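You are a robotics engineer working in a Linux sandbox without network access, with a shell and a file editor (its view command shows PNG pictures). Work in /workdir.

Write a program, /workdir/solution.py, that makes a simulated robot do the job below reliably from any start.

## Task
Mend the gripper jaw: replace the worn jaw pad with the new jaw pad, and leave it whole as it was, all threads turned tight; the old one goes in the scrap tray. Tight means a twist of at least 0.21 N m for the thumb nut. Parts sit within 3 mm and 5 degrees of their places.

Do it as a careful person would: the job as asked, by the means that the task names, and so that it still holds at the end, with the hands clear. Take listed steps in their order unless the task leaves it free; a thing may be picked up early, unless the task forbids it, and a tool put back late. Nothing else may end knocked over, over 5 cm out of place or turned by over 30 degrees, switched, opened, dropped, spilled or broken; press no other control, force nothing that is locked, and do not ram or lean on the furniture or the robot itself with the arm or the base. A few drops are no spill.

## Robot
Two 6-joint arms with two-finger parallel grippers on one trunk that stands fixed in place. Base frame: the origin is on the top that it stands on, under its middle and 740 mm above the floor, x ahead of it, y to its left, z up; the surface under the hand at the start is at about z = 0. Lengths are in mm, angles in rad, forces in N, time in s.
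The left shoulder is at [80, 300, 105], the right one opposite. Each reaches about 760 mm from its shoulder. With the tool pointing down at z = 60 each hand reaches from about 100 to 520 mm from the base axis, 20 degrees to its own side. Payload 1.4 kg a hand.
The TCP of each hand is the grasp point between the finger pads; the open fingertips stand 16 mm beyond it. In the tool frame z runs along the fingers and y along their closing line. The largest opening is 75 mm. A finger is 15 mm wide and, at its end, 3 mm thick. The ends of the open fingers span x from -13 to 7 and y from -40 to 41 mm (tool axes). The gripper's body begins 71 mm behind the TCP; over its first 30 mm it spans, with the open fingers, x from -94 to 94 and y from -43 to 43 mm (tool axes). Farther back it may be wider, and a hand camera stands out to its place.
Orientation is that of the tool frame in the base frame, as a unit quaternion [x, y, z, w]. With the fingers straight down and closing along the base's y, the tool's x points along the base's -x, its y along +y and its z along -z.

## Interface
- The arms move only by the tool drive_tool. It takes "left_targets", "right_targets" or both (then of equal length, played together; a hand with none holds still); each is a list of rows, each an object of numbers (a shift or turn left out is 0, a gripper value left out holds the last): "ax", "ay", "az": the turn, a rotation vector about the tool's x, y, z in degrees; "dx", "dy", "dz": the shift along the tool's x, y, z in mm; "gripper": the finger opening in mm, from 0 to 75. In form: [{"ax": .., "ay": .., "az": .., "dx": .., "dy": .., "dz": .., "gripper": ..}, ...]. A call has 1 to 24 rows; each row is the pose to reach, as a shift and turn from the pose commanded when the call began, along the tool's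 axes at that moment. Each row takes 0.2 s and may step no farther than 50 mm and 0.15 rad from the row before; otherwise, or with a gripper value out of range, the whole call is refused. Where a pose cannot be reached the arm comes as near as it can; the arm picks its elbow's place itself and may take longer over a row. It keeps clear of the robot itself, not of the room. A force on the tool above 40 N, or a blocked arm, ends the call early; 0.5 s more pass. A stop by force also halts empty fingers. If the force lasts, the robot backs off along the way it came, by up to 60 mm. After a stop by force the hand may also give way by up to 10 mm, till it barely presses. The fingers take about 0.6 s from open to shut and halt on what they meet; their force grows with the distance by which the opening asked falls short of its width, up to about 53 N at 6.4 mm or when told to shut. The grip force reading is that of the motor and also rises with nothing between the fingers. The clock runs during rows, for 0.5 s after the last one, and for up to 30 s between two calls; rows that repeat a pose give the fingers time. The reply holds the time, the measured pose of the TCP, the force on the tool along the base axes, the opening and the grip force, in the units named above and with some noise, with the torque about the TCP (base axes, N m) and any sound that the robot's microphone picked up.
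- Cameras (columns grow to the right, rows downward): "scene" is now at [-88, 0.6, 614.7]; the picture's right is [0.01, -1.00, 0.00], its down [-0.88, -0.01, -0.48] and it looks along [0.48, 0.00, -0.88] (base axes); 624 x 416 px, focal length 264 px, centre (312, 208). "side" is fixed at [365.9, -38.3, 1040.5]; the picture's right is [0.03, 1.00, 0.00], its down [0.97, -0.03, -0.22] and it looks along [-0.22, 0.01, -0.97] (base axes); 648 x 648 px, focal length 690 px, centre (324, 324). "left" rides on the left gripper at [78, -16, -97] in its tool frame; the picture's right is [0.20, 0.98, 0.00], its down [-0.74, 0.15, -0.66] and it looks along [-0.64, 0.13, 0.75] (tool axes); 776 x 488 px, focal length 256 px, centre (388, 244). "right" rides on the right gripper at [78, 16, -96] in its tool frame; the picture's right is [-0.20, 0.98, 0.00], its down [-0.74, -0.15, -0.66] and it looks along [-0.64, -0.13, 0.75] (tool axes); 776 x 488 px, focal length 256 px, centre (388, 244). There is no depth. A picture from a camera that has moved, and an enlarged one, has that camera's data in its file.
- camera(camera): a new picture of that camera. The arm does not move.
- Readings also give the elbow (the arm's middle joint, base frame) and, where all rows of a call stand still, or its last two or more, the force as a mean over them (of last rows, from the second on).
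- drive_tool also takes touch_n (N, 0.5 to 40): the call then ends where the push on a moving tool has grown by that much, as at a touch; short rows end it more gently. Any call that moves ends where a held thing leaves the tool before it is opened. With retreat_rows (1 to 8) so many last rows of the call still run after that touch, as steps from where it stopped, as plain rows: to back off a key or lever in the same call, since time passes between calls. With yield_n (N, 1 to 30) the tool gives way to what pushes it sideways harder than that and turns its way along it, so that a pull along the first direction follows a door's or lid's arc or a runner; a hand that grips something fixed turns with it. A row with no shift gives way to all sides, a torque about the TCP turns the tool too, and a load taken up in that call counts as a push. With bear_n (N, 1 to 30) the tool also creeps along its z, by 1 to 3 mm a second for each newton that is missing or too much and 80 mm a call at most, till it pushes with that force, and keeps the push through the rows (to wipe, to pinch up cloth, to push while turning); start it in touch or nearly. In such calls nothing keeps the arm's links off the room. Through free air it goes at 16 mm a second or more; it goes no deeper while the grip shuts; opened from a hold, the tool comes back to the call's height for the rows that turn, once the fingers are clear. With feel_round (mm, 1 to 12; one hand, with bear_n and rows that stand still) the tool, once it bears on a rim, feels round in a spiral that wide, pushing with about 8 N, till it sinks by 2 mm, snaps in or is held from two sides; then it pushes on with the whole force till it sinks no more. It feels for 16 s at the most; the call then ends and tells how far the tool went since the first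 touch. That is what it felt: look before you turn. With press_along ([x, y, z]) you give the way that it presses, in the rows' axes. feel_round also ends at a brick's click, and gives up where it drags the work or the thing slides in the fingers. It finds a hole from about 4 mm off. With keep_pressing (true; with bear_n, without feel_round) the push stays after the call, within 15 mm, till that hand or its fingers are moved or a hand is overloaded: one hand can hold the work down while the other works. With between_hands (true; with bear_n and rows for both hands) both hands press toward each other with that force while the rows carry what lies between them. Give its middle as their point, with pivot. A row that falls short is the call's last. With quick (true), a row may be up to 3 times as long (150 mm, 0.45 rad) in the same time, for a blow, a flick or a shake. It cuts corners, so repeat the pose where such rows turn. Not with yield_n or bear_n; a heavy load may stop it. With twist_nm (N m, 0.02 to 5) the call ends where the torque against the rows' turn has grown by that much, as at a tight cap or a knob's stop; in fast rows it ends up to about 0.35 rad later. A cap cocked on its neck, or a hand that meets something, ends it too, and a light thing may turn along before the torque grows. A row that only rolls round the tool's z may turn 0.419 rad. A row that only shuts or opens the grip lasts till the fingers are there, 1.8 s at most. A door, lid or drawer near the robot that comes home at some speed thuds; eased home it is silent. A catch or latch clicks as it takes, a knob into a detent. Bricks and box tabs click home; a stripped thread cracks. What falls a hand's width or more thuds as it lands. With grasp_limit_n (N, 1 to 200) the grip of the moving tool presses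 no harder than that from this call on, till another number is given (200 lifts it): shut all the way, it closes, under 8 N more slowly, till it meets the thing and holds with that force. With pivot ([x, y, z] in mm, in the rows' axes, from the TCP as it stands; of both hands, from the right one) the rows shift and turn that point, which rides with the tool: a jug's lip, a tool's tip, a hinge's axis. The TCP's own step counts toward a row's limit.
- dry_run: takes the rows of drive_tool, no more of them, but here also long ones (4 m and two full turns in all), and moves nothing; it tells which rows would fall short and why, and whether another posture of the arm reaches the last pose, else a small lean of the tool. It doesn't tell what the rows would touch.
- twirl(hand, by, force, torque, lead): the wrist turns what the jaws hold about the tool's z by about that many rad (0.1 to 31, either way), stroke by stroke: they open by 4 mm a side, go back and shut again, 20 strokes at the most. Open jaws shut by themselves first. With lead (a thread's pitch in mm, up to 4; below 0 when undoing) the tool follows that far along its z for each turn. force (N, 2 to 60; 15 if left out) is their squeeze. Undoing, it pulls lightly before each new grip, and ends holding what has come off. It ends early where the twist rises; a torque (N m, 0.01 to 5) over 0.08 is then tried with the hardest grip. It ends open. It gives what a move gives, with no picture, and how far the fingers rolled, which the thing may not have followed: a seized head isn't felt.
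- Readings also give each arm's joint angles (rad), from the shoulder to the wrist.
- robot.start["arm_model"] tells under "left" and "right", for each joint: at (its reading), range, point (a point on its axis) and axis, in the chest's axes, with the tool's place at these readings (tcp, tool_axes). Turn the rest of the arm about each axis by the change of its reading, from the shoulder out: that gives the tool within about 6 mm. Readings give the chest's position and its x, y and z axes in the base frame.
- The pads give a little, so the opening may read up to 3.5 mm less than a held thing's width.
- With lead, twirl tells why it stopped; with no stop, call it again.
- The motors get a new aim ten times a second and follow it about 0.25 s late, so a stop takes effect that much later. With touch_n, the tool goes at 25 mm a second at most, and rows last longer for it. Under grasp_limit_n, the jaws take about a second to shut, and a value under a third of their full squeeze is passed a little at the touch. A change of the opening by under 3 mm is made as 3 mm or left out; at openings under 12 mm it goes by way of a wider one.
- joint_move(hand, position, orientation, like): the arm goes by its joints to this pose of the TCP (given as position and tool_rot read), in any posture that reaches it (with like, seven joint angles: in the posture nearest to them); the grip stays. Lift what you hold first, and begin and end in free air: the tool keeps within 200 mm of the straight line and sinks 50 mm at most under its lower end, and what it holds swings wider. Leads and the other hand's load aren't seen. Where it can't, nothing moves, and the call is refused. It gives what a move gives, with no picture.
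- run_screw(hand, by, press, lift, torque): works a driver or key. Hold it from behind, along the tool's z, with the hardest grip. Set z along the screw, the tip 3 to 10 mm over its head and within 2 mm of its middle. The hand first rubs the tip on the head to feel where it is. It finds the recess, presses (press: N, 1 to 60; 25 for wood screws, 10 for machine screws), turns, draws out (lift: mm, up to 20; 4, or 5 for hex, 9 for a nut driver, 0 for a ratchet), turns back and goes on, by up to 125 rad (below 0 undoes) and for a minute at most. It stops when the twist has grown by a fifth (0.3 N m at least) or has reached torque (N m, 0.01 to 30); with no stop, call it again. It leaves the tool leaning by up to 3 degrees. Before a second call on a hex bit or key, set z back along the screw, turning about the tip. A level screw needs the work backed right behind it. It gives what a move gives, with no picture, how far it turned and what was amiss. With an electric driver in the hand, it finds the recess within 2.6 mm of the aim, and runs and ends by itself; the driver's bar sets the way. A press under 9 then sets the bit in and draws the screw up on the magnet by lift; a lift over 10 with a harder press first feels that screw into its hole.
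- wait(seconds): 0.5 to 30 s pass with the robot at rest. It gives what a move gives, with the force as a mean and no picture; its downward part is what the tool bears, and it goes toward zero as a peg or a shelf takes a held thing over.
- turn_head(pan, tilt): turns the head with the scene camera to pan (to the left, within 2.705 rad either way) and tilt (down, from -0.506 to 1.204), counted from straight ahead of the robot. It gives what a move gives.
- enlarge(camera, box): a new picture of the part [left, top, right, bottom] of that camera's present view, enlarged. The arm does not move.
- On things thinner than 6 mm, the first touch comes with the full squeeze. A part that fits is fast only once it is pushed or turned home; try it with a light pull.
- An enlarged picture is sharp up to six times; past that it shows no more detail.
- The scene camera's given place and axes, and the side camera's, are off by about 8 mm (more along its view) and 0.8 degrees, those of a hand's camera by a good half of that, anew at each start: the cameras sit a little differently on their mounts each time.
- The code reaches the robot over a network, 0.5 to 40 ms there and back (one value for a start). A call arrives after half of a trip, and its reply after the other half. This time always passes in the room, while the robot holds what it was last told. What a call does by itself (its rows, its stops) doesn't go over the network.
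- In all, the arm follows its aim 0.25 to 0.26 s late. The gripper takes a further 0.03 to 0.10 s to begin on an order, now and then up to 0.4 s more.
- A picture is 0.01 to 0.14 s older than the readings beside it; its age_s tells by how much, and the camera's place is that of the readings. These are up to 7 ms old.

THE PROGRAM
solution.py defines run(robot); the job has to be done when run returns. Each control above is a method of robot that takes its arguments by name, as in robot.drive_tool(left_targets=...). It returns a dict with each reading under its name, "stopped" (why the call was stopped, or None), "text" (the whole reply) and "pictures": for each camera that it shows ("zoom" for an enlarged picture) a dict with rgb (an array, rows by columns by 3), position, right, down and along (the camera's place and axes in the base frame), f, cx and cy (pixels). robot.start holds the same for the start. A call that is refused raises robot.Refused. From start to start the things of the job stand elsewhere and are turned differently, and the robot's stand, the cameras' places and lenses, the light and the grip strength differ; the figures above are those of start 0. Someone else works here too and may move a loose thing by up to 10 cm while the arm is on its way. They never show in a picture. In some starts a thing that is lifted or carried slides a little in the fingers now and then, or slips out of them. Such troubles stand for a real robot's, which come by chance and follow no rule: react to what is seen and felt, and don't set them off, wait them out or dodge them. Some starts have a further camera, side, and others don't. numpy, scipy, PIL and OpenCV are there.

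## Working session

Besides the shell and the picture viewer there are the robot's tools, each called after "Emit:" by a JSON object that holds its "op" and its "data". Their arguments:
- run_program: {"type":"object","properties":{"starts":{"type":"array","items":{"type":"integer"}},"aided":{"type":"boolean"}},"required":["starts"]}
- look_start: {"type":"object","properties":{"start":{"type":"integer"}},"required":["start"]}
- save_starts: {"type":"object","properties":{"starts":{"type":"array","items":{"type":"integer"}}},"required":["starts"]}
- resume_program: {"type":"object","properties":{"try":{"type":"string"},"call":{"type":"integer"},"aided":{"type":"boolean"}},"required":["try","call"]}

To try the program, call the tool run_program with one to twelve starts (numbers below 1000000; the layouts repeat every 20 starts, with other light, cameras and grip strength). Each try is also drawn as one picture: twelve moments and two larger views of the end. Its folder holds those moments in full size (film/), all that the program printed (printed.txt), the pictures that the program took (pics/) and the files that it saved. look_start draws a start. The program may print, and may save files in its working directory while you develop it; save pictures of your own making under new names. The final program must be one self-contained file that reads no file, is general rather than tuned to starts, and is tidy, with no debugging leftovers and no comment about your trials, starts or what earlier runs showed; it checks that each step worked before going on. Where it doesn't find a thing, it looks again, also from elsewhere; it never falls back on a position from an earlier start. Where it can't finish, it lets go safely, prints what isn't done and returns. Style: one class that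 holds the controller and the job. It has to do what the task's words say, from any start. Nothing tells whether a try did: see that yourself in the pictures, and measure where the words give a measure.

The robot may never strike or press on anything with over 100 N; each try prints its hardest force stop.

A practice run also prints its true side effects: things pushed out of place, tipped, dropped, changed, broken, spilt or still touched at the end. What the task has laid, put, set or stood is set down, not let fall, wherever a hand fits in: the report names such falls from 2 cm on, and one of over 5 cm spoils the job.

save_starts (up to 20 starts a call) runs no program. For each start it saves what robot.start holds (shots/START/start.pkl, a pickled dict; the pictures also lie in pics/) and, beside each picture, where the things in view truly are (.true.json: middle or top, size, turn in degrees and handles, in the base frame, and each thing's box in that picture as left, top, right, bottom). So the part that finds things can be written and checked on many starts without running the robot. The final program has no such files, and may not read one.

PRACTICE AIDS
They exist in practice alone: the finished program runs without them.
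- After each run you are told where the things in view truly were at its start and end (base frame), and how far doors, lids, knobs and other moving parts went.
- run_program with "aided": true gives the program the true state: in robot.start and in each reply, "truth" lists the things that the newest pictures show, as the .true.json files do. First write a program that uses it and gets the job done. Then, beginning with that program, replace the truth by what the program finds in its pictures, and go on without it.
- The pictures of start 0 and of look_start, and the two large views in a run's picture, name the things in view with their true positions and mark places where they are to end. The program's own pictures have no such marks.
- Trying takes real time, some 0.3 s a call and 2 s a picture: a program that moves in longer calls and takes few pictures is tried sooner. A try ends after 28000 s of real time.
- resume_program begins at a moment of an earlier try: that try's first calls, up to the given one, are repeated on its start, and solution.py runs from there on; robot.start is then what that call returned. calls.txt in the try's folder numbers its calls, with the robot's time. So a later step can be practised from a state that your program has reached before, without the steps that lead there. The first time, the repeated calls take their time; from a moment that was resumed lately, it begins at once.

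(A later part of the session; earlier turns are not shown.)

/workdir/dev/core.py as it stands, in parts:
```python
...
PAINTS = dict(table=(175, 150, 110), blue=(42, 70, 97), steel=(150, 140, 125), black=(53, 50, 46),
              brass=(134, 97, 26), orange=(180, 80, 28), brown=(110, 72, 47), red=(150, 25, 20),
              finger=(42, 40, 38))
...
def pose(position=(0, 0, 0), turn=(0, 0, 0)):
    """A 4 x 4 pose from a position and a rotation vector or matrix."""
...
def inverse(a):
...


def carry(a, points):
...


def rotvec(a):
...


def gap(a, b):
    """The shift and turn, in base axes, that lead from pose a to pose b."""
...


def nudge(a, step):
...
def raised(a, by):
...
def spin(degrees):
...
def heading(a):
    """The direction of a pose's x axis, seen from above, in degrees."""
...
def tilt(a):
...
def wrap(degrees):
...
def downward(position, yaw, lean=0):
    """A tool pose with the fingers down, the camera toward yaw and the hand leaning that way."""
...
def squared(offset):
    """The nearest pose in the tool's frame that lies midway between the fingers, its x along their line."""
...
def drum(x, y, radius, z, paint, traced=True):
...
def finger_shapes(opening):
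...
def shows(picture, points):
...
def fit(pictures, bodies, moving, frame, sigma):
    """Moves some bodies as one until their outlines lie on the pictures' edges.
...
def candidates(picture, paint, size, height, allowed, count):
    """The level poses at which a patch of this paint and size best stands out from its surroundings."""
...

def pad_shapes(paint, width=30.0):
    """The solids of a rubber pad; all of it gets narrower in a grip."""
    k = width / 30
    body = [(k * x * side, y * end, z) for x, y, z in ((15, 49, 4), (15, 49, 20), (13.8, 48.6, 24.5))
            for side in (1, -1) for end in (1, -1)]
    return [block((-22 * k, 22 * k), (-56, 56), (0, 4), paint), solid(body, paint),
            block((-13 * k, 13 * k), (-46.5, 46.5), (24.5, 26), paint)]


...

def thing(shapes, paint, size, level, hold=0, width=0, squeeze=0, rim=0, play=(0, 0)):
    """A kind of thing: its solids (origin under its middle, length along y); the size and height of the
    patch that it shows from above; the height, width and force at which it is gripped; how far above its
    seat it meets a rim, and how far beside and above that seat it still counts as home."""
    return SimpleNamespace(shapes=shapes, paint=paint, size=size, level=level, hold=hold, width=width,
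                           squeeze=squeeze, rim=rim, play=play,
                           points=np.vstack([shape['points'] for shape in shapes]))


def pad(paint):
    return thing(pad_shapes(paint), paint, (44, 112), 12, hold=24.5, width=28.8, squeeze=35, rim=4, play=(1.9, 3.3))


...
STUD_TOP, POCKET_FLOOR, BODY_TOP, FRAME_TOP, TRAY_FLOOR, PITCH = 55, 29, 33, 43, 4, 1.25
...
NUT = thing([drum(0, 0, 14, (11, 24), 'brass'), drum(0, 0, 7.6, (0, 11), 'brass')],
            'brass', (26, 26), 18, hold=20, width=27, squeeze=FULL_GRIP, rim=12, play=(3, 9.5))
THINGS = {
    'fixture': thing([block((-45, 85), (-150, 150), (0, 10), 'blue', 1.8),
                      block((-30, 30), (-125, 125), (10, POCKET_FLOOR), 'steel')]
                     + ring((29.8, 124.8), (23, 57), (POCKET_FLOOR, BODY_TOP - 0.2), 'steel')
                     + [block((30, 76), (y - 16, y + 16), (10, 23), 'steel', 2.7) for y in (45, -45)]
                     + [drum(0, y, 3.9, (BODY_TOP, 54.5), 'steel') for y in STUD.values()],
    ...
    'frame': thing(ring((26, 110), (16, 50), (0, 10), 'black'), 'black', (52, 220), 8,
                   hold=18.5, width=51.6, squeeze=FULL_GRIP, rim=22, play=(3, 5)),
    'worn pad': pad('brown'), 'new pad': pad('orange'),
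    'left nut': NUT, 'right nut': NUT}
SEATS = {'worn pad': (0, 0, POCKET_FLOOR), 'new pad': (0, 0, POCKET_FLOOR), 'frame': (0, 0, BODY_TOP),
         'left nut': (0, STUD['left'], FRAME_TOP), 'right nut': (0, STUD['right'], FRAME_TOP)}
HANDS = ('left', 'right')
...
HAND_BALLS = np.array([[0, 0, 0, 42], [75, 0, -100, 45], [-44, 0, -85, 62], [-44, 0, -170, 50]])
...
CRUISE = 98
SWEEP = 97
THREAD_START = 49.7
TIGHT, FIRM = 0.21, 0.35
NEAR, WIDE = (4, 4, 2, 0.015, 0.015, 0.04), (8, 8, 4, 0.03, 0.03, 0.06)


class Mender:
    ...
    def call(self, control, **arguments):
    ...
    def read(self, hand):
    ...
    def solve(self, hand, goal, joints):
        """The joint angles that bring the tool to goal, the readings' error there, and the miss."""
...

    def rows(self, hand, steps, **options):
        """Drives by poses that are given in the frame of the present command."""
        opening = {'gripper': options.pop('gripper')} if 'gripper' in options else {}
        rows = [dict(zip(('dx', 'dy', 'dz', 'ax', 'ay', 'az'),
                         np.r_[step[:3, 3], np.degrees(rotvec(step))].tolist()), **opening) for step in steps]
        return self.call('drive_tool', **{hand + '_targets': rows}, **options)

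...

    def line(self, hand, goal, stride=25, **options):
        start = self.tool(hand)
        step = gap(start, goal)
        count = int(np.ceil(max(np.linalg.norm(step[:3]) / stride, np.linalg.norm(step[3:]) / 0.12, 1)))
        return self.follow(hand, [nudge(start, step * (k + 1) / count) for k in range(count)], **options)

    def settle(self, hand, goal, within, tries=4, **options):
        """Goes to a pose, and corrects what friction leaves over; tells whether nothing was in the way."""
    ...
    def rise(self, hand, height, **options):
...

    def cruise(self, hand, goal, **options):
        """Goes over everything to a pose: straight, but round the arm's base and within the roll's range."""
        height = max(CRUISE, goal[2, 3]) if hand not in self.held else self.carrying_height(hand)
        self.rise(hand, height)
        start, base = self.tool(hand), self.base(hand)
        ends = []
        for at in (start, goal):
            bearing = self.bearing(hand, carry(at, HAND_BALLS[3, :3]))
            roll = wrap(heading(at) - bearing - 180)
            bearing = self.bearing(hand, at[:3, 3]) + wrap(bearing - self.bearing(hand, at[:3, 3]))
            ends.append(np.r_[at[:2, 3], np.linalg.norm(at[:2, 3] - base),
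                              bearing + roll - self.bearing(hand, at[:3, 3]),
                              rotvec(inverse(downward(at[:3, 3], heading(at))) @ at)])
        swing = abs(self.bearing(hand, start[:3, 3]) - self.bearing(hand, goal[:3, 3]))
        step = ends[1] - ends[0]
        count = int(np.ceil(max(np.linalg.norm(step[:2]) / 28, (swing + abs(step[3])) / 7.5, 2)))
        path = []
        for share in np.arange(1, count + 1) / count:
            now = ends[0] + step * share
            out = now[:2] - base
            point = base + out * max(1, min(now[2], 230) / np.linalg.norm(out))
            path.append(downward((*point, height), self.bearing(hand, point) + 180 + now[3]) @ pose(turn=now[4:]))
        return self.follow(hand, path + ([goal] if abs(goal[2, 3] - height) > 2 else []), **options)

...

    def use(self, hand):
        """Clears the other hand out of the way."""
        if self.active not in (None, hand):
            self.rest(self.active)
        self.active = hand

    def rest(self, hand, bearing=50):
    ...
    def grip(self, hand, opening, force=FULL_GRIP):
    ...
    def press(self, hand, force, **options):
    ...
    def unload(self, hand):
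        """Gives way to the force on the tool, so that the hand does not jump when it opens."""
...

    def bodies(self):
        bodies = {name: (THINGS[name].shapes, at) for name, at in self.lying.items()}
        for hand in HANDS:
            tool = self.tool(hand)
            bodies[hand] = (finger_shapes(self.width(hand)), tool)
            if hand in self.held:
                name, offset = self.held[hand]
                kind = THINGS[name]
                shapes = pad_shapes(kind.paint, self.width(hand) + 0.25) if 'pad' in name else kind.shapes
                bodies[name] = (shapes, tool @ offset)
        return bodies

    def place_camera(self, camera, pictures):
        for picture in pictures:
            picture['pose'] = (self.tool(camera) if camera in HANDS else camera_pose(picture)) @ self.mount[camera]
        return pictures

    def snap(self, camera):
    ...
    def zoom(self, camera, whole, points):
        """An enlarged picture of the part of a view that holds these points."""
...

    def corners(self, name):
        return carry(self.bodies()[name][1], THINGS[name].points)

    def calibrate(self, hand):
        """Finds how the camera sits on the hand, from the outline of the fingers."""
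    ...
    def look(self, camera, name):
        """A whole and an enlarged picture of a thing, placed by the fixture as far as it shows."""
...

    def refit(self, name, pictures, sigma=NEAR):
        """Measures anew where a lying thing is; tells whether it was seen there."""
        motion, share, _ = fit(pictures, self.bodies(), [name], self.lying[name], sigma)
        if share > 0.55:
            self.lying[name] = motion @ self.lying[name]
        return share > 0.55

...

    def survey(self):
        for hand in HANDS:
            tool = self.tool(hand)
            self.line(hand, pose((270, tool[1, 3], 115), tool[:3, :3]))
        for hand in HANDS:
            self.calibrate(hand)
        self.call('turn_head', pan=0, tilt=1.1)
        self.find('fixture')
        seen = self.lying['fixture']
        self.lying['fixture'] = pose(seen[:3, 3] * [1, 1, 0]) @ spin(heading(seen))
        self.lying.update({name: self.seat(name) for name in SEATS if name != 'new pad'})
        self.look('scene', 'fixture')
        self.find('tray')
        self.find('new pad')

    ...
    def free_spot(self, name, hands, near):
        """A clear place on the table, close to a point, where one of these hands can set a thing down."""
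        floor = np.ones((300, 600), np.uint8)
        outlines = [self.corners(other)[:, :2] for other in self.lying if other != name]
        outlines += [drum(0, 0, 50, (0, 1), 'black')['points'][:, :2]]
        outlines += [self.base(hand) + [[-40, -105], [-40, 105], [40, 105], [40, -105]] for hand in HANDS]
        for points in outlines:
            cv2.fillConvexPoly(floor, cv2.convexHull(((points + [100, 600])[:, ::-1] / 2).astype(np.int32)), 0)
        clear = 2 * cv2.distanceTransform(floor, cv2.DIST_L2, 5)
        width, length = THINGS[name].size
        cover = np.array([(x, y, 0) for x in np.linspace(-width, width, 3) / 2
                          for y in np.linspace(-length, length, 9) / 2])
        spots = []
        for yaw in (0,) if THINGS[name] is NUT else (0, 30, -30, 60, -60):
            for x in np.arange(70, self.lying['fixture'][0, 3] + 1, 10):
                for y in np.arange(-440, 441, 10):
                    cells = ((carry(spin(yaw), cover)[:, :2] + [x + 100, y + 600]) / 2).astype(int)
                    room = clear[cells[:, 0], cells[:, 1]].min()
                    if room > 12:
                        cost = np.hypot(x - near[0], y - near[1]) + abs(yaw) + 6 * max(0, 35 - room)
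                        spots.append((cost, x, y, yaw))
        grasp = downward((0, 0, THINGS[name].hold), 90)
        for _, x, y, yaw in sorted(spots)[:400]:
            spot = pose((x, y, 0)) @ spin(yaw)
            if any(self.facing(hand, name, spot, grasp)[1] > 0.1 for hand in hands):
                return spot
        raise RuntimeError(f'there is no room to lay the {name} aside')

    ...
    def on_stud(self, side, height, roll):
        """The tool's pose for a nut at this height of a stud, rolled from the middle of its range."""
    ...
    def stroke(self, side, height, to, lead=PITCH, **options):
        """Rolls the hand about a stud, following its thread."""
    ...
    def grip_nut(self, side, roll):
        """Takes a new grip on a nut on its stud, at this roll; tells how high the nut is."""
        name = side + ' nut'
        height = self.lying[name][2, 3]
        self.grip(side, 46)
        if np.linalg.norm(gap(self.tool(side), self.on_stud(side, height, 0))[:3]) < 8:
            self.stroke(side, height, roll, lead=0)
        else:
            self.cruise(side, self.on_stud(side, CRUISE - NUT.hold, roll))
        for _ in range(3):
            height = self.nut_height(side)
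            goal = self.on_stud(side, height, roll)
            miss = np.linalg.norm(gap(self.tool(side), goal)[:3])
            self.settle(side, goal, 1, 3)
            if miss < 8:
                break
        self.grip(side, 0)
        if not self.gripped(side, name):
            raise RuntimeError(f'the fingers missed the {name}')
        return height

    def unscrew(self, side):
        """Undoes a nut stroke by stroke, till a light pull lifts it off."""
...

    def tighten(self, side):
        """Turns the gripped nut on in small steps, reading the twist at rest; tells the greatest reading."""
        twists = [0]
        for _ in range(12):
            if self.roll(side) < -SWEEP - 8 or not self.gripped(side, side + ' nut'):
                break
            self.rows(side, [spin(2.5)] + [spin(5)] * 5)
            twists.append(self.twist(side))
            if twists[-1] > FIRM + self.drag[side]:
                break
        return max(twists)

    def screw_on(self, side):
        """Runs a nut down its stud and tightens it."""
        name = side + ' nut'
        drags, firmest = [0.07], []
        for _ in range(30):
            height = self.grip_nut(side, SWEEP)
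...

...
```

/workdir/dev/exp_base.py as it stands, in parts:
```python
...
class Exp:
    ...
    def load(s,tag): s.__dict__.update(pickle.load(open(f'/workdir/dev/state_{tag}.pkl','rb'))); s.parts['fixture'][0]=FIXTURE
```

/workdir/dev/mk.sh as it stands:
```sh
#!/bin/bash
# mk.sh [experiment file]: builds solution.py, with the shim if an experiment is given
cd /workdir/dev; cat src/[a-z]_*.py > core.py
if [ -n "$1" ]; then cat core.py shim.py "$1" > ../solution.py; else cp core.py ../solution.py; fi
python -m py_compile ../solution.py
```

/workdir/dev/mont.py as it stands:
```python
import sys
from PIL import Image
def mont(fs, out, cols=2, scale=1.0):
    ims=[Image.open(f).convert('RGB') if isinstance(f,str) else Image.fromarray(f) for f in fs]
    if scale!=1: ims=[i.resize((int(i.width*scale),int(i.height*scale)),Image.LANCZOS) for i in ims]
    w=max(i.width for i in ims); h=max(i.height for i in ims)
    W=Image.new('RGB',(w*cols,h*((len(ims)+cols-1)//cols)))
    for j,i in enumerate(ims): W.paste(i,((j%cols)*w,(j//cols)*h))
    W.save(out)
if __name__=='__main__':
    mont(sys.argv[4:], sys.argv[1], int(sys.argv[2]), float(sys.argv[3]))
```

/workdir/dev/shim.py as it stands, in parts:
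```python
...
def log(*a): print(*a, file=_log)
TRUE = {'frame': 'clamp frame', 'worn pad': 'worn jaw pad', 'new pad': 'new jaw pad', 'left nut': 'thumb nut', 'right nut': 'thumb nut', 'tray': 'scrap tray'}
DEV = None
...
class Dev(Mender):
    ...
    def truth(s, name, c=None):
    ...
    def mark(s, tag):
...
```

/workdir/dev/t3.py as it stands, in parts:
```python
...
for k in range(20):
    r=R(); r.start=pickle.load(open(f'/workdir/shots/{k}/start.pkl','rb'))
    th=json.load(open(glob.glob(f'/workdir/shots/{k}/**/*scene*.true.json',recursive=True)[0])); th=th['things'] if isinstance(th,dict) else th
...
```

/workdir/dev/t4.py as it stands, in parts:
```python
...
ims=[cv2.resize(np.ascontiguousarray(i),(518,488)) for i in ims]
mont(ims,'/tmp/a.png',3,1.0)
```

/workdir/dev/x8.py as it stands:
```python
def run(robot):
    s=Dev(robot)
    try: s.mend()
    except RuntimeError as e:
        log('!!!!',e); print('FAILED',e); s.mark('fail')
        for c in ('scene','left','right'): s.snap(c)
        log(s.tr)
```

```bash
cd /workdir/dev; cp -r src src_old1; python - <<'E'
import re
p='src/c_things.py'; s=open(p).read()
s=s.replace('''def pad_shapes(paint, width=30.0):
    """The solids of a rubber pad; all of it gets narrower in a grip."""''','''def pad_shapes(paint, width=30.0, sunk=False):
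    """The solids of a rubber pad. It gets narrower in a grip, and a pocket hides its flange's sides."""''')
s=s.replace("(-56, 56), (0, 4), paint)","(-56, 56), (3.7 * sunk, 4), paint)")
s=s.replace('''def thing(shapes, paint, size, level, hold=0, width=0, squeeze=0, rim=0, play=(0, 0)):''','''def thing(shapes, paint, size, level, hold=0, width=0, squeeze=0, rim=0, play=(0, 0)):''')
s=s.replace("hold=24.5, width=28.8","hold=22.5, width=28.8").replace("hold=18.5, width=51.6","hold=19, width=51.6")
s=s.replace('''NEAR, WIDE = (4, 4, 2, 0.015, 0.015, 0.04), (8, 8, 4, 0.03, 0.03, 0.06)
''','''CLEARANCE = 14
# How far a thing may be from where it is thought to be: shifts and turns in its own axes.
SEATED = (1.5, 1.5, 0.4, 0.004, 0.004, 0.015)
NEAR = (4, 4, 2, 0.015, 0.015, 0.04)
WIDE = (8, 8, 4, 0.03, 0.03, 0.06)
''')
open(p,'w').write(s)

p='src/d_control.py'; s=open(p).read()
old=s[s.index("    def rows(self"):s.index("    def line(self")]
new='''    def rows(self, hand, steps, control='drive_tool', **options):
        """Drives by poses that are given in the frame of the present command."""
        opening = {'gripper': options.pop('gripper')} if 'gripper' in options else {}
        rows = [dict(zip(('dx', 'dy', 'dz', 'ax', 'ay', 'az'),
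                         np.r_[step[:3, 3], np.degrees(rotvec(step))].tolist()), **opening) for step in steps]
        return self.call(control, **{hand + '_targets': rows}, **options)

    def steps(self, hand, path):
        """Turns poses of the true tool into steps from the present command."""
        joints, back = self.joints(hand), inverse(self.read(hand))
        for goal in path:
            joints, error, _ = self.solve(hand, goal, joints)
            yield back @ nudge(goal, -error)

    def follow(self, hand, path, **options):
        """Leads the true tool through these poses; returns why it stopped early, if it did."""
        while path:
            steps, reached = [np.eye(4)], 0
            for goal in self.steps(hand, path[:24]):
                start, step = steps[-1], gap(steps[-1], goal)
                parts = int(np.ceil(max(np.linalg.norm(step[:3]) / 45, np.linalg.norm(step[3:]) / 0.149, 1)))
                if len(steps) + parts > 25 and reached:
                    break
                steps += [nudge(start, step * (k + 1) / parts) for k in range(parts)]
                reached += 1
            reply, path = self.rows(hand, steps[1:25], **options), path[reached:]
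            if reply['stopped'] or 'out of reach' in reply['text']:
                return reply['stopped'] or 'out of reach'
        return None

    def reaches(self, hand, goal):
        """Asks the robot whether the hand, as far open as it is, can come down to a pose."""
        path = self.route(hand, raised(goal, 45))
        path = path[::1 + len(path) // 18] + [raised(goal, height) for height in (45, 20, -2)]
        return 'fall short' not in self.rows(hand, self.steps(hand, path), 'dry_run')['text']

'''
s=s.replace(old,new)
old=s[s.index("    def cruise(self"):s.index("    def use(self")]
new='''    def route(self, hand, goal):
        """A way over everything to a pose: straight, but round the arm's base and within the roll's range."""
        height = max(CRUISE, goal[2, 3]) if hand not in self.held else self.carrying_height(hand)
        start, base = self.tool(hand), self.base(hand)
        ends = []
        for at in (start, goal):
            wrist, tip = self.bearing(hand, carry(at, HAND_BALLS[3, :3])), self.bearing(hand, at[:3, 3])
            roll = wrap(heading(at) - wrist - 180) + wrap(wrist - tip)
            ends.append(np.r_[at[:2, 3], np.linalg.norm(at[:2, 3] - base), roll,
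                              rotvec(inverse(downward(at[:3, 3], heading(at))) @ at)])
        swing = abs(self.bearing(hand, start[:3, 3]) - self.bearing(hand, goal[:3, 3]))
        step = ends[1] - ends[0]
        count = int(np.ceil(max(np.linalg.norm(step[:2]) / 28, (swing + abs(step[3])) / 7.5, 2)))
        path = []
        for share in np.arange(1, count + 1) / count:
            now = ends[0] + step * share
            out = now[:2] - base
            point = base + out * max(1, min(now[2], 230) / np.linalg.norm(out))
            path.append(downward((*point, height), self.bearing(hand, point) + 180 + now[3]) @ pose(turn=now[4:]))
        return path + ([goal] if abs(goal[2, 3] - height) > 2 else [])

    def cruise(self, hand, goal, **options):
        self.rise(hand, self.carrying_height(hand))
        return self.follow(hand, self.route(hand, goal), **options)

    def carrying_height(self, hand):
        if hand not in self.held:
            return CRUISE
        lowest = self.corners(self.held[hand][0])[:, 2].min()
        return STUD_TOP + CLEARANCE + self.tool(hand)[2, 3] - lowest

'''
s=s.replace(old,new)
s=s.replace("        height = max(CRUISE, goal[2, 3]) if hand not in self.held else self.carrying_height(hand)\n","        height = max(self.carrying_height(hand), goal[2, 3])\n")
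open(p,'w').write(s)

p='src/e_seeing.py'; s=open(p).read()
old=s[s.index("    def bodies(self"):s.index("    def place_camera")]
new='''    def place(self, name):
        """Where a thing is, lying or held."""
        if name in self.lying:
            return self.lying[name]
        return next(self.holding(hand) for hand in self.held if self.held[hand][0] == name)

    def corners(self, name):
        return carry(self.place(name), THINGS[name].points)

    def seat(self, name):
        return self.lying['fixture'] @ pose(SEATS[name])

    def solids(self, name, at):
        if 'pad' not in name:
            return THINGS[name].shapes
        squeezed = [self.width(hand) + 0.25 for hand in self.held if self.held[hand][0] == name]
        return pad_shapes(THINGS[name].paint, np.clip(min(squeezed + [30]), 28.5, 30), self.is_home(name, at))

    def bodies(self):
        names = list(self.lying) + [name for name, _ in self.held.values()]
        bodies = {name: (self.solids(name, self.place(name)), self.place(name)) for name in names}
        return {**bodies, **{hand: (finger_shapes(self.width(hand)), self.tool(hand)) for hand in HANDS}}

'''
s=s.replace(old,new)
s=s.replace('''    def corners(self, name):
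        return carry(self.bodies()[name][1], THINGS[name].points)

''','')
old=s[s.index("    def refit(self"):s.index("    def survey")]
new='''    def match(self, name, pictures, guesses):
        """Fits a thing from one guess of pose and leeway after another; returns the best share and pose."""
        fits = []
        for at, sigma in guesses:
            motion, share, _ = fit(pictures, {**self.bodies(), name: (self.solids(name, at), at)}, [name], at, sigma)
            fits.append((share, motion @ at))
            if share > 0.8:
                break
        return max(fits, key=lambda option: option[0])

    def refit(self, name, pictures, sigma=NEAR, least=0.55):
        """Measures anew where a lying thing is; tells whether it was seen there."""
        share, at = self.match(name, pictures, [(self.lying[name], sigma)])
        if share > least:
            self.lying[name] = at
        return share > least

    def search(self, name, camera):
        """Seeks a thing where it was, and then in all that a camera shows of the work area."""
        kind, whole = THINGS[name], self.snap(camera)
        middle = pose(-(kind.points.min(0) + kind.points.max(0)) / 2 * [1, 1, 0])
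        guesses = [self.lying[name]] if name in self.lying else []
        guesses += [at @ spin(180 * (at[0, 0] < 0)) @ middle for at in candidates(
            whole, kind.paint, kind.size, kind.level, lambda points: self.may_hold(points, name), 3)]
        best = 0.55
        for at in guesses:
            if best < 0.8 and shows(whole, carry(at, kind.points)):
                pictures = [self.zoom(camera, whole, carry(at, kind.points))]
                for sigma in ((9, 9, 10 if name == 'fixture' else 4, 0.015, 0.015, 0.08), NEAR):
                    share, at = self.match(name, pictures, [(at, sigma)])
                if share > best:
                    best, self.lying[name] = share, at
        return best > 0.55

    def may_hold(self, points, name):
        """Which points may belong to a thing: those before the leaflet, and not on the thing's twin."""
        if 'fixture' not in self.lying:
            return points[..., 0] < 400
        x, y, _ = np.moveaxis(carry(inverse(self.lying['fixture']), points), -1, 0)
        allowed = (x < 100) | (np.abs(y) > 200)
        for other, at in self.lying.items():
            if other != name and THINGS[other] is THINGS[name]:
                allowed &= np.linalg.norm((points - at[:3, 3])[..., :2], axis=-1) > 25 + at[2, 3] * 0.8
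        return allowed

    def find(self, name):
        """Looks for a thing from the head and from the hands, with the arms in different places."""
        for bearing in (None, 50, 85, 0):
            for hand in HANDS:
                if bearing is not None and hand not in self.held:
                    self.rest(hand, bearing)
            if any(self.search(name, camera) for camera in ('scene', *HANDS)):
                return
        raise RuntimeError(f'the {name} was not found')

    def review(self):
        """Sees whether someone has moved one of the things on the table."""
        for name in list(self.lying):
            if name != 'fixture' and self.in_place(name, 'table'):
                self.search(name, 'scene')

'''
s=s.replace(old,new)
open(p,'w').write(s)
E
cat > src/f_handling.py <<'E'
    # ---- Handling

    def facing(self, hand, name, at, grasp):
        """Of the poses that look alike for a thing, the one that the hand reaches best, and how easily."""
        options = []
        for turn in range(0, 360, 30 if THINGS[name] is NUT else 180):
            tool = at @ spin(turn) @ grasp
            ease = min(self.ease(hand, tool), self.ease(hand, raised(tool, 35)) + 0.05, 0.35)
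            unrolled = np.cos(np.radians(heading(tool) - self.bearing(hand, at[:3, 3]) - 180))
            options.append((at @ spin(turn), ease + 0.01 * unrolled))
        return max(options, key=lambda option: option[1])

    def plan(self, name, goal):
        """The hands and grasps that reach a thing, first those that also reach its goal most easily."""
        kind, options = THINGS[name], []
        for hand in sorted(HANDS, key=lambda hand: np.linalg.norm(self.base(hand) - self.lying[name][:2, 3])):
            for lean in (0,) if kind is NUT else (0, 10, -10, 20, -20, 28):
                for shift in (0, 37, -37) if 'pad' in name else (0,):
                    grasp = downward((0, shift, kind.hold), 90, lean)
                    start, ease = self.facing(hand, name, self.lying[name], grasp)
                    onward = 1 if goal is None else 0 if shift else self.facing(hand, name, goal, grasp)[1]
                    if ease > -0.1:
                        merit = min(ease, max(onward, 0), 0.32) - abs(lean) / 300 - abs(shift) / 100
                        options.append((merit, hand, start, grasp))
        return [option[1:] for option in sorted(options, key=lambda option: -option[0])]

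    def free_spot(self, name, grasps):
        """A clear place on the table, near the thing's seat, that these hands reach with these grasps."""
        floor = np.ones((300, 600), np.uint8)
        outlines = [self.corners(other)[:, :2] for other in self.lying]
        outlines += [drum(0, 0, 50, (0, 1), 'black')['points'][:, :2]]
        outlines += [self.base(hand) + [[-50, -130], [-50, 130], [70, 130], [70, -130]] for hand in HANDS]
        for points in outlines:
            cv2.fillConvexPoly(floor, cv2.convexHull(((points + [100, 600])[:, ::-1] / 2).astype(np.int32)), 0)
        clear = 2 * cv2.distanceTransform(floor, cv2.DIST_L2, 5)
        near = carry(self.lying['fixture'], (-95, 2 * SEATS[name][1], 0))
        width, length = THINGS[name].size
        cover = np.array([(x, y, 0) for x in np.linspace(-width, width, 3) / 2
                          for y in np.linspace(-length, length, 9) / 2])
        spots = []
        for yaw in (0,) if THINGS[name] is NUT else (0, 30, -30, 60, -60):
            for x in np.arange(70, self.lying['fixture'][0, 3] + 50, 10):
                for y in np.arange(-440, 441, 10):
                    cells = ((carry(spin(yaw), cover)[:, :2] + [x + 100, y + 600]) / 2).astype(int)
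                    room = clear[cells[:, 0], cells[:, 1]].min()
                    if room > 12:
                        cost = np.hypot(x - near[0], y - near[1]) + abs(yaw) + 6 * max(0, 35 - room)
                        spots.append((cost, x, y, yaw))
        for least in (0.3, 0.15):
            for _, x, y, yaw in sorted(spots)[:900:3]:
                spot = pose((x, y, 0)) @ spin(yaw)
                if all(self.facing(hand, name, spot, grasp)[1] > least for hand, grasp in grasps.items()):
                    return spot
        raise RuntimeError(f'there is no room to lay the {name} aside')

    def gripped(self, hand, name):
        return -6 < self.width(hand) - THINGS[name].width < 3

    def release(self, hand, name):
        self.grip(hand, THINGS[name].opening)

    def take_hold(self, hand, name):
        """Notes a thing as held: midway between the fingers and square to them."""
        self.held[hand] = (name, squared(inverse(self.tool(hand)) @ self.lying.pop(name)))

    def holding(self, hand):
        return self.tool(hand) @ self.held[hand][1]

    def check_hold(self, hand):
        """Measures anew how the thing sits in the fingers."""
        name, offset = self.held[hand]
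        if not self.gripped(hand, name):
            raise RuntimeError(f'the {name} has slipped out of the fingers')
        pictures = self.look(hand, name)
        at = self.tool(hand) @ squared(offset)
        share, at = self.match(name, pictures, [(raised(at, -sag), (0.4, slide, slide, slide / 50, 0.003, 0.003))
                                                for sag, slide in ((0, 2.5), (5, 7))])
        if share > 0.55:
            self.held[hand] = (name, inverse(self.tool(hand)) @ at)

    def pick(self, name, goal):
        """Grips a lying thing, looking at it on the way; returns the hand that holds it."""
        for hand, start, grasp in self.plan(name, goal):
            if abs(self.width(hand) - THINGS[name].opening) > 3:
                self.release(hand, name)
            if self.reaches(hand, start @ grasp):
                break
        else:
            raise RuntimeError(f'the {name} is out of reach')
        self.use(hand)
        self.lying[name] = start
        seated = self.is_home(name, start)
        self.cruise(hand, raised(start @ grasp, 45))
        for height, sigma in ((22, WIDE), (0, NEAR), (0, NEAR)):
            if not self.refit(name, self.look(hand, name), SEATED if seated else sigma):
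                raise RuntimeError(f'the {name} is not where it was')
            if not self.settle(hand, raised(self.lying[name] @ grasp, height), 1 + height / 10, 3, touch_n=20):
                raise RuntimeError(f'something is in the way to the {name}')
        for height in (2, 4, None):
            self.grip(hand, 0, THINGS[name].squeeze)
            if self.gripped(hand, name):
                self.take_hold(hand, name)
                return hand
            if height is None or self.width(hand) < THINGS[name].width:
                raise RuntimeError(f'the fingers missed the {name}')
            self.release(hand, name)
            self.settle(hand, raised(self.lying[name] @ grasp, height), 0.7)

    def suits(self, hand, goal):
        """Whether the hand reaches a goal with the thing as it holds it, and holds it near its middle."""
        name, offset = self.held[hand]
        return abs(inverse(offset)[1, 3]) < 20 and self.facing(hand, name, goal, inverse(offset))[1] > 0

    def bring(self, hand, goal):
        """Carries the held thing over its goal; returns the goal as the hand will meet it."""
        name, offset = self.held[hand]
        goal = self.facing(hand, name, goal, inverse(offset))[0]
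        if self.cruise(hand, raised(goal, STUD_TOP + CLEARANCE - goal[2, 3]) @ inverse(offset)):
            raise RuntimeError(f'the way with the {name} was cut short')
        return goal

    def hover(self, hand, goal, within, tries):
        """Brings the held thing to a pose by sight."""
        for _ in range(tries):
            self.check_hold(hand)
            miss = gap(self.holding(hand), goal)
            if np.linalg.norm(miss[:3] * [1, 1, 0.4]) < within and np.degrees(np.linalg.norm(miss[3:])) < within:
                break
            if not self.settle(hand, goal @ inverse(self.held[hand][1]), within * 0.7, touch_n=15):
                raise RuntimeError(f'the {self.held[hand][0]} met something on its way down')

    def let_go(self, hand):
        self.unload(hand)
        name = self.held[hand][0]
        self.lying[name] = self.holding(hand)
        del self.held[hand]
        self.release(hand, name)

    def set_down(self, hand, goal):
        """Lowers the held thing till the table or the tray bears it, and lets go."""
        name = self.held[hand][0]
        self.hover(hand, raised(goal, 14), 3, 3)
        self.press(hand, 3)
        if self.holding(hand)[2, 3] > goal[2, 3] + 8 or not self.gripped(hand, name):
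            raise RuntimeError(f'the {name} did not come down on its place')
        self.let_go(hand)

    def lay_aside(self, hand, goal):
        """Sets the held thing on the table, where a hand can take it on to its goal."""
        name, offset = self.held[hand]
        grasps = {hand: inverse(offset)}
        if goal is not None:
            plain = downward((0, 0, THINGS[name].hold), 90)
            grasps.setdefault(max(HANDS, key=lambda other: self.facing(other, name, goal, plain)[1]), plain)
        self.set_down(hand, self.bring(hand, self.free_spot(name, grasps)))

    def discard(self, hand, goal):
        """Sets the held thing down in the tray, which it looks at from above."""
        turn = inverse(goal) @ self.bring(hand, goal)
        if not self.refit('tray', self.look(hand, 'tray'), WIDE):
            raise RuntimeError('the tray is not where it was')
        self.set_down(hand, self.destination(self.held[hand][0], 'tray') @ turn)

    def is_home(self, name, at):
        miss = carry(inverse(self.seat(name)), at[:3, 3])
        return np.abs(miss[:2]).max() < THINGS[name].play[0] and miss[2] < THINGS[name].play[1]

    def insert(self, hand, goal):
        """Fits the held thing on its seat, feeling round where it meets a rim, or else lays it aside."""
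        name = self.held[hand][0]
        goal = self.bring(hand, goal)
        above = raised(goal, THINGS[name].rim + 5)
        for _ in range(4):
            self.hover(hand, above, 1.1, 4)
            for options in ({}, {'feel_round': 5}):
                self.press(hand, 5, **options)
                self.check_hold(hand)
                if self.is_home(name, self.holding(hand)):
                    self.let_go(hand)
                    self.lying[name] = raised(goal, max(0, self.lying[name][2, 3] - goal[2, 3] - 3))
                    return
            self.unload(hand)
            self.rise(hand, (above @ inverse(self.held[hand][1]))[2, 3] + 3, touch_n=15)
        self.lay_aside(hand, goal)

E
python - <<'E'
p='/workdir/dev/src/c_things.py'; s=open(p).read()
s=s.replace("hold=0, width=0, squeeze=0, rim=0","hold=0, width=0, opening=0, squeeze=0, rim=0")
s=s.replace('''patch that it shows from above; the height, width and force at which it is gripped; how far above its
    seat it meets a rim, and how far beside and above that seat it still counts as home."""''','''patch that it shows from above; the height, width, opening and force for a grip; how far above its
    seat it meets a rim, and how far beside and above that seat it still counts as home."""''')
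s=s.replace("                           squeeze=squeeze, rim","                           opening=opening, squeeze=squeeze, rim")
s=s.replace("hold=22.5, width=28.8, squeeze=35, rim=4, play=(1.9, 3.3))","\n                 hold=22.5, width=28.8, opening=42, squeeze=35, rim=4, play=(1.9, 3.3))").replace("12, \n","12,\n")
s=s.replace("hold=20, width=27,","hold=20, width=27, opening=46,").replace("width=51.6,","width=51.6, opening=70,")
open(p,'w').write(s)
p='/workdir/dev/src/g_nuts.py'; s=open(p).read()
s=s.replace("        self.grip(side, 46)\n        if np","        self.release(side, name)\n        if np")
s=s[:s.index("    def tighten")]+'''    def run_down(self, side):
        """Turns a nut down its stud till it meets the frame; tells the twist that it reads while it runs free."""
        drags = []
        for _ in range(24):
            height = self.grip_nut(side, SWEEP)
            push = {'bear_n': 2} if height > THREAD_START - 2 else {}
            if not self.stroke(side, height, -SWEEP, twist_nm=0.2, **push):
                drags.append(self.twist(side))
            elif height < FRAME_TOP + 2:
                self.release(side, side + ' nut')
                return np.median(drags) if drags else 0.1
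        raise RuntimeError(f'the {side} nut does not run down its stud')

    def tighten(self, side, drag):
        """Turns a nut on in small steps, reading the twist at rest, till it is well above the one asked for."""
        name, firmest = side + ' nut', 0
        for _ in range(4):
            self.grip_nut(side, SWEEP / 2)
            for _ in range(20):
                self.rows(side, [spin(2.5)] + [spin(5)] * 5)
                twist = self.twist(side) - drag
                slipping, firmest = twist < firmest - 0.1 and twist > TIGHT, max(firmest, twist)
                if twist > FIRM or slipping or not self.gripped(side, name):
                    break
            self.rows(side, [spin(-8), spin(-16), spin(-min(25, 16 + 25 * twist))])
            self.release(side, name)
            if firmest > FIRM:
                break
        if firmest < TIGHT + 0.04:
            raise RuntimeError(f'the {name} does not get tight')
        return firmest

'''
open(p,'w').write(s)
E
cat > src/h_job.py <<'E'
    # ---- The job

    def in_place(self, name, where):
        if name not in self.lying:
            return False
        if where == 'seat':
            return self.is_home(name, self.lying[name])
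        if where == 'tray':
            return (np.abs(carry(inverse(self.lying['tray']), self.corners(name).mean(0))) < (45, 75, 30)).all()
        return self.corners(name)[:, 2].min() < 8

    def destination(self, name, where):
        if where == 'tray':
            return self.lying['tray'] @ pose((0, 0, TRAY_FLOOR))
        return self.seat(name) if where == 'seat' else None

    def take(self, name, goal):
        """Takes a thing up; a nut on a stud is undone first."""
        if THINGS[name] is NUT and self.is_home(name, self.lying[name]):
            hand = name.split()[0]
            self.use(hand)
            self.unscrew(hand)
        else:
            hand = self.pick(name, goal)
        self.rise(hand, self.carrying_height(hand))

    def move(self, name, where):
        """Takes a thing to the table, the tray or its seat, or as near as one grip allows."""
        goal = self.destination(name, where)
        if not self.held:
            self.take(name, goal)
        hand = self.active
        self.check_hold(hand)
        if goal is None or not self.suits(hand, goal):
            self.lay_aside(hand, goal)
        else:
            (self.insert if where == 'seat' else self.discard)(hand, goal)
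        self.rise(hand, self.tool(hand)[2, 3] + 30)
        if not self.refit(name, self.look(hand, name), least=0.4 if where == 'tray' else 0.55):
            raise RuntimeError(f'the {name} is not where it was put')

    def recover(self, name):
        """Draws the hand back after a mishap, and finds out anew where everything is."""
        hand = self.active
        if hand in self.held and not self.gripped(hand, name):
            self.lying[name] = self.holding(hand)
            del self.held[hand]
        if hand is not None:
            self.unload(hand)
            if hand not in self.held:
                self.release(hand, name)
            self.rise(hand, self.carrying_height(hand), touch_n=15)
            self.rest(hand)
        self.active = hand
        self.review()
        if name in self.lying:
            self.find(name)

    def transfer(self, name, where):
        """Moves a thing till it is seen where it belongs."""
        for _ in range(8):
            try:
                self.move(name, where)
            except RuntimeError as mishap:
                print(f'Trying again: {mishap}.')
                self.recover(name)
            if self.in_place(name, where):
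                return
        raise RuntimeError(f'the {name} could not be brought to the {where}')

    def mend(self):
        self.survey()
        for hand in HANDS:
            self.use(hand)
            for roll in (SWEEP, -SWEEP):
                self.cruise(hand, self.on_stud(hand, CRUISE - NUT.hold, roll), gripper=NUT.opening)
                self.look(hand, 'fixture')
            self.transfer(hand + ' nut', 'table')
        self.transfer('frame', 'table')
        self.transfer('worn pad', 'tray')
        self.transfer('new pad', 'seat')
        self.transfer('frame', 'seat')
        drag = {}
        for hand in HANDS:
            self.transfer(hand + ' nut', 'seat')
            self.use(hand)
            drag[hand] = self.run_down(hand)
        for hand in ('right', 'left', 'right'):
            self.use(hand)
            print(hand, self.tighten(hand, drag[hand]))
        self.rest(self.active)
E
python - <<'E'
p='/workdir/dev/shim.py'; s=open(p).read()
s=s[:s.index("    def screw_on")]+'''    def run_down(s, side):
        s.mark('before_run_' + side)
        r = super().run_down(side); log('>>>> drag', side, r); return r
    def tighten(s, side, drag):
        s.mark('before_tighten_' + side + str(s.n))
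        r = super().tighten(side, drag); log('>>>> tight', side, r); return r
    def recover(s, name):
        log('!!!! mishap', name, sys.exc_info()[1]); s.mark(f'mishap{s.n}')
        super().recover(name); log('!!!! after recover', s.place(name)[:3, 3], s.truth(name))
'''
open(p,'w').write(s)
E
grep -n "dry_run\|fall short" ../runs/0{19,20}*/log.txt | head -3; sed -n 1,8p ../runs/019_start0/log.txt | cut -c1-400; ./mk.sh x8.py; python -m pyflakes core.py 2>&1 | head
```

```text
../runs/019_start0/log.txt:4:left hand would fall short: row 12, 13, 14, 15, 16, 17, 18, 19, 20, 21, 22, 23, 24 (row 12: the arm would meet the robot's body; short by 4.0 mm and 0.0 rad; no clear posture reaches the last pose from here)
1 t1 line<rise<cruise l x1  at [395.89 295.72 114.54] yaw 180 F [-3.0, -0.6, -1.4] M [-0.02, -0.04, 0.02] w 75.0 
2 t2 cruise<rest<run l x6  at [260.28 228.28 113.82] yaw 160 F [3.9, -0.1, 1.8] M [0.01, 0.08, -0.02] w 75.0 
[ 59.9 300. ]
left hand would fall short: row 12, 13, 14, 15, 16, 17, 18, 19, 20, 21, 22, 23, 24 (row 12: the arm would meet the robot's body; short by 4.0 mm and 0.0 rad; no clear posture reaches the last pose from here)
0 25 -20 135?( 0.15) 115?( 0.19)  95?(-0.05) 120?( 0.00) 115?(-0.08)  ok (-0.29)  90B(-0.08) 120?( 0.21) 130?( 0.12)
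0 25   0 135?( 0.13) 125?( 0.17) 115?( 0.07) 150?( 0.02) 155?(-0.07)  80B(-0.33) 115?( 0.07) 125?( 0.17) 135?( 0.13)
0 25  20 135?( 0.01) 125?( 0.12) 130?( 0.18) 175?( 0.06) 180?(-0.10) 115?(-0.22) 130?( 0.18) 125?( 0.12) 130?( 0.01)
0 90 -20 125?( 0.09) 110?( 0.15) 100?(-0.02)  85B(-0.22)  80B(-0.31)  80B(-0.25) 100?(-0.02) 110?( 0.15) 125?( 0.09)
python3.13: No module named pyflakes
```

```bash
cd /workdir/dev; python - <<'E'
p='src/g_nuts.py'; s=open(p).read()
s=s.replace("            self.rows(side, [spin(-8), spin(-16), spin(-min(25, 16 + 25 * twist))])\n","")
open(p,'w').write(s)
p='src/h_job.py'; s=open(p).read()
s=s.replace("        hand = self.active\n        self.check_hold(hand)","        hand, = self.held\n        self.use(hand)\n        self.check_hold(hand)")
s=s.replace("        self.active = hand\n        self.review()","        self.review()")
open(p,'w').write(s)
p='src/f_handling.py'; s=open(p).read()
s=s.replace('''self.plan(name, goal):
            if abs''','''self.plan(name, goal):
            self.use(hand)
            if abs''').replace('''out of reach')
        self.use(hand)
''','''out of reach')
''')
s=s.replace("self.lying['fixture'][0, 3] + 50, 10)","self.lying['fixture'][0, 3] + 1, 10)")
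open(p,'w').write(s)
E
./mk.sh x8.py; cat > spots.py <<'E'
import pickle,json,glob,time,sys
from core import *
from mont import mont
np.set_printoptions(precision=2, suppress=True, linewidth=170)
class R: pass
ims=[]
for k in range(20):
    r=R(); r.start=pickle.load(open(f'/workdir/shots/{k}/start.pkl','rb')); m=Mender(r)
    t=json.load(open(glob.glob(f'/workdir/shots/{k}/pics/*scene.true.json')[0])); t=t['things'] if isinstance(t,dict) else t
    T={x['name']:x for x in t}
    m.lying['fixture']=pose((*T['clamp frame']['centre'][:2],0))
    m.lying.update({n:m.seat(n) for n in SEATS})
    m.lying['tray']=pose((*T['scrap tray']['centre'][:2],0)); m.lying['new pad']=pose((*T['new jaw pad']['centre'][:2],0))@spin(T['new jaw pad']['yaw']-90)
    out=[]; t0=time.time()
    for n in ('left nut','right nut','frame'):
        if n=='frame': hand,start,g=m.plan(n,None)[0]
        else: hand,g=n.split()[0],downward((0,0,20),90)
        del m.lying[n]; m.lying[n]=s=m.free_spot(n,{hand:g}); out.append(f'{hand[0]} {s[:2,3]} {heading(s):.0f} e{m.facing(hand,n,s,g)[1]:.2f}')
    for n,w in (('worn pad','tray'),('new pad','seat')):
        goal=m.destination(n,w); hand,start,g=m.plan(n,goal)[0]; out.append(f'{hand[0]} sh{g[1,3]:.0f} ln{tilt(g)-180:.0f} e{m.facing(hand,n,start,g)[1]:.2f}/{m.facing(hand,n,goal,g)[1]:.2f}')
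    print(k,m.lying['fixture'][:2,3],' | '.join(out),f'{time.time()-t0:.0f}s')
    im=np.full((260,500,3),230,np.uint8); P=lambda p:np.int32(np.c_[250-p[:,1]/2,240-p[:,0]/2])
    for n in m.lying: cv2.fillConvexPoly(im,cv2.convexHull(P(m.corners(n))),PAINTS[THINGS[n].paint])
    for x in t:
        if 'leaf' in x['name'] or 'sheet' in x['name']: cv2.circle(im,tuple(P(np.array([x['centre']]))[0].tolist()),20,(0,0,255))
    for b in ((0,0),m.base('left'),m.base('right')): cv2.circle(im,tuple(P(np.array([b]))[0].tolist()),20,(0,0,0))
    cv2.putText(im,str(k),(5,20),0,.7,(0,0,0),2); ims.append(im)
mont(ims,'/tmp/a.png',4,.7)
E
python spots.py
```

```text
0 [250. -30.] l [150. 120.] 0 e0.36 | r [ 170. -210.] 0 e0.32 | r [150. -30.] 0 e0.36 | r sh0 ln0 e0.36/0.35 | l sh0 ln-10 e0.36/0.36 2s
1 [300.  20.] l [180. 150.] 0 e0.36 | r [ 200. -160.] 0 e0.36 | l [140. -10.] 0 e0.36 | r sh0 ln-10 e0.36/0.35 | l sh0 ln0 e0.36/0.29 2s
2 [250. -30.] l [150. 120.] 0 e0.36 | r [ 170. -210.] 0 e0.32 | r [150. -30.] 0 e0.36 | r sh0 ln0 e0.36/0.35 | l sh0 ln-10 e0.35/0.36 1s
3 [250. -30.] l [150. 120.] 0 e0.36 | r [ 170. -210.] 0 e0.33 | r [150. -30.] 0 e0.36 | r sh0 ln0 e0.36/0.35 | l sh0 ln-10 e0.36/0.36 2s
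4 [300.  20.] l [200. 200.] 0 e0.35 | r [ 200. -160.] 0 e0.36 | l [190.  20.] 0 e0.36 | r sh0 ln-10 e0.36/0.35 | l sh0 ln0 e0.31/0.29 2s
5 [250.  70.] l [210. 280.] 0 e0.35 | r [ 150. -110.] 0 e0.36 | l [160.  30.] 0 e0.36 | r sh0 ln-10 e0.36/0.35 | l sh0 ln0 e0.31/0.36 2s
6 [300. -80.] l [200.  70.] 0 e0.36 | r [ 200. -260.] 0 e0.35 | r [190. -90.] 0 e0.36 | r sh0 ln0 e0.36/0.35 | r sh0 ln-20 e0.36/0.36 2sTraceback (most recent call last):
  File "/workdir/dev/spots.py", line 18, in <module>
    del m.lying[n]; m.lying[n]=s=m.free_spot(n,{hand:g}); out.append(f'{hand[0]} {s[:2,3]} {heading(s):.0f} e{m.facing(hand,n,s,g)[1]:.2f}')
                                 ~~~~~~~~~~~^^^^^^^^^^^^
  File "/workdir/dev/core.py", line 832, in free_spot
    raise RuntimeError(f'there is no room to lay the {name} aside')
RuntimeError: there is no room to lay the frame aside
```

```bash
cd /workdir/dev; python - <<'E'
import pickle
from core import *
class R: pass
r=R(); r.start=pickle.load(open('/workdir/shots/7/start.pkl','rb')); m=Mender(r)
for lean in (0,-10,10):
  g=downward((0,0,19),90,lean)
  print('lean',lean,'y=',list(range(-100,451,50)))
  for x in (80,100,120,140,160,180,200,240,280):
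    print(x,' '.join('%5.2f'%m.facing('left','frame',pose((x,y,0)),g)[1] for y in range(-100,451,50)))
m.lying['fixture']=pose((200,70,0)); m.lying.update({n:m.seat(n) for n in SEATS})
for h,s,g in m.plan('frame',None)[:5]: print(h,tilt(g),m.facing(h,'frame',s,g)[1])
E
python - <<'E'
import json,glob
for s in (7,11,9):
    t=json.load(open(glob.glob(f'/workdir/shots/{s}/pics/*scene.true.json')[0]))
    t=t['things'] if isinstance(t,dict) else t
    print(s,[(x['name'],x.get('centre'),x.get('size')) for x in t if 'pad' not in x['name'] and 'nut' not in x['name']])
E
```

```text
lean 0 y= [-100, -50, 0, 50, 100, 150, 200, 250, 300, 350, 400, 450]
80  0.04  0.04 -0.03 -0.10  0.01 -0.07 -0.38 -0.38 -0.45 -0.38 -0.38 -0.07
100  0.16  0.16  0.09  0.03  0.13 -0.02 -0.28 -0.28 -0.32 -0.28 -0.28 -0.02
120  0.29  0.29  0.22  0.16  0.25  0.05 -0.16 -0.16 -0.22 -0.16 -0.16  0.05
140  0.28  0.36  0.34  0.30  0.36  0.14 -0.03 -0.03 -0.10 -0.03 -0.03  0.14
160  0.27  0.36  0.36  0.36  0.36  0.24  0.10  0.09  0.02  0.09  0.10  0.24
180  0.25  0.36  0.36  0.36  0.36  0.35  0.22  0.22  0.14  0.22  0.22  0.35
200  0.23  0.36  0.36  0.36  0.36  0.36  0.36  0.35  0.27  0.35  0.36  0.36
240  0.16  0.34  0.36  0.36  0.36  0.36  0.35  0.35  0.35  0.35  0.35  0.36
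280  0.02  0.28  0.36  0.36  0.36  0.36  0.35  0.35  0.35  0.35  0.35  0.36
lean -10 y= [-100, -50, 0, 50, 100, 150, 200, 250, 300, 350, 400, 450]
80 -0.00  0.01  0.02 -0.10 -0.03  0.05 -0.27 -0.45 -0.45 -0.45 -0.27  0.05
100 -0.01  0.14  0.13  0.03  0.09  0.09 -0.20 -0.32 -0.31 -0.32 -0.20  0.09
120 -0.02  0.19  0.25  0.16  0.21  0.15 -0.10 -0.19 -0.18 -0.19 -0.10  0.15
140 -0.05  0.18  0.31  0.30  0.34  0.23  0.02 -0.06 -0.05 -0.06  0.02  0.23
160 -0.08  0.17  0.30  0.36  0.36  0.32  0.14  0.07  0.06  0.07  0.14  0.32
180 -0.12  0.16  0.29  0.36  0.36  0.36  0.26  0.21  0.18  0.21  0.26  0.36
200 -0.25  0.14  0.28  0.36  0.36  0.36  0.36  0.34  0.30  0.34  0.36  0.36
240 -0.99  0.09  0.25  0.35  0.36  0.36  0.35  0.35  0.35  0.35  0.35  0.36
280 -0.99 -0.00  0.20  0.32  0.36  0.36  0.35  0.35  0.35  0.35  0.35  0.36
lean 10 y= [-100, -50, 0, 50, 100, 150, 200, 250, 300, 350, 400, 450]
80  0.01  0.08 -0.07 -0.08  0.08 -0.18 -0.44 -0.28 -0.48 -0.28 -0.44 -0.18
100  0.15  0.20  0.06  0.05  0.18 -0.12 -0.32 -0.21 -0.38 -0.21 -0.32 -0.12
120  0.28  0.32  0.19  0.18  0.24 -0.03 -0.19 -0.11 -0.27 -0.11 -0.19 -0.03
140  0.36  0.36  0.32  0.31  0.31  0.07 -0.05  0.01 -0.15  0.01 -0.05  0.07
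160  0.36  0.36  0.36  0.36  0.36  0.18  0.08  0.13 -0.02  0.13  0.08  0.18
180  0.36  0.36  0.36  0.36  0.36  0.30  0.21  0.25  0.11  0.25  0.21  0.30
200  0.36  0.36  0.36  0.36  0.36  0.36  0.34  0.35  0.24  0.35  0.34  0.36
240  0.36  0.36  0.36  0.36  0.36  0.36  0.35  0.35  0.35  0.35  0.35  0.36
280  0.36  0.36  0.36  0.36  0.36  0.36  0.35  0.35  0.35  0.35  0.35  0.36
left 180.0 0.3585386861386313
left 169.99999999999997 0.3585386861386313
right 169.99999999999997 0.3593511884732915
left 160.00000000000003 0.3585386861386313
right 160.00000000000003 0.3593511884732915
7 [('clamp frame', [200.0, 70.0, 38.0], [220.0, 52.0, 10.0]), ('jaw scrap', None, [164.0, 104.0]), ('leaflet', [505.0, 121.0, 133.0], [420.0, 193.0, 265.0]), ('folding rule', [570.0, -410.0, 17.0], [235.0, 17.0, 34.0]), ('scrap tray', [210.0, -220.0, 18.0], [170.0, 110.0, 35.0]), ('marker pen', [570.0, 540.0, 9.0], [135.0, 20.0, 18.0])]
11 [('clamp frame', [200.0, -80.0, 38.0], [220.0, 52.0, 10.0]), ('jaw scrap', None, [164.0, 104.0]), ('scrap tray', [210.0, -370.0, 18.0], [170.0, 110.0, 35.0]), ('marker pen', [570.0, 390.0, 9.0], [135.0, 20.0, 18.0]), ('leaflet', [496.0, -71.0, 133.0], [420.0, 193.0, 265.0]), ('folding rule', [570.0, -560.0, 17.0], [235.0, 17.0, 34.0])]
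9 [('clamp frame', [300.0, 120.0, 38.0], [220.0, 52.0, 10.0]), ('jaw scrap', None, [164.0, 104.0]), ('scrap tray', [310.0, -170.0, 18.0], [170.0, 110.0, 35.0]), ('leaflet', [588.0, 84.0, 133.0], [420.0, 193.0, 265.0]), ('folding rule', [670.0, -360.0, 17.0], [235.0, 17.0, 34.0]), ('marker pen', [670.0, 590.0, 9.0], [135.0, 20.0, 18.0])]
```

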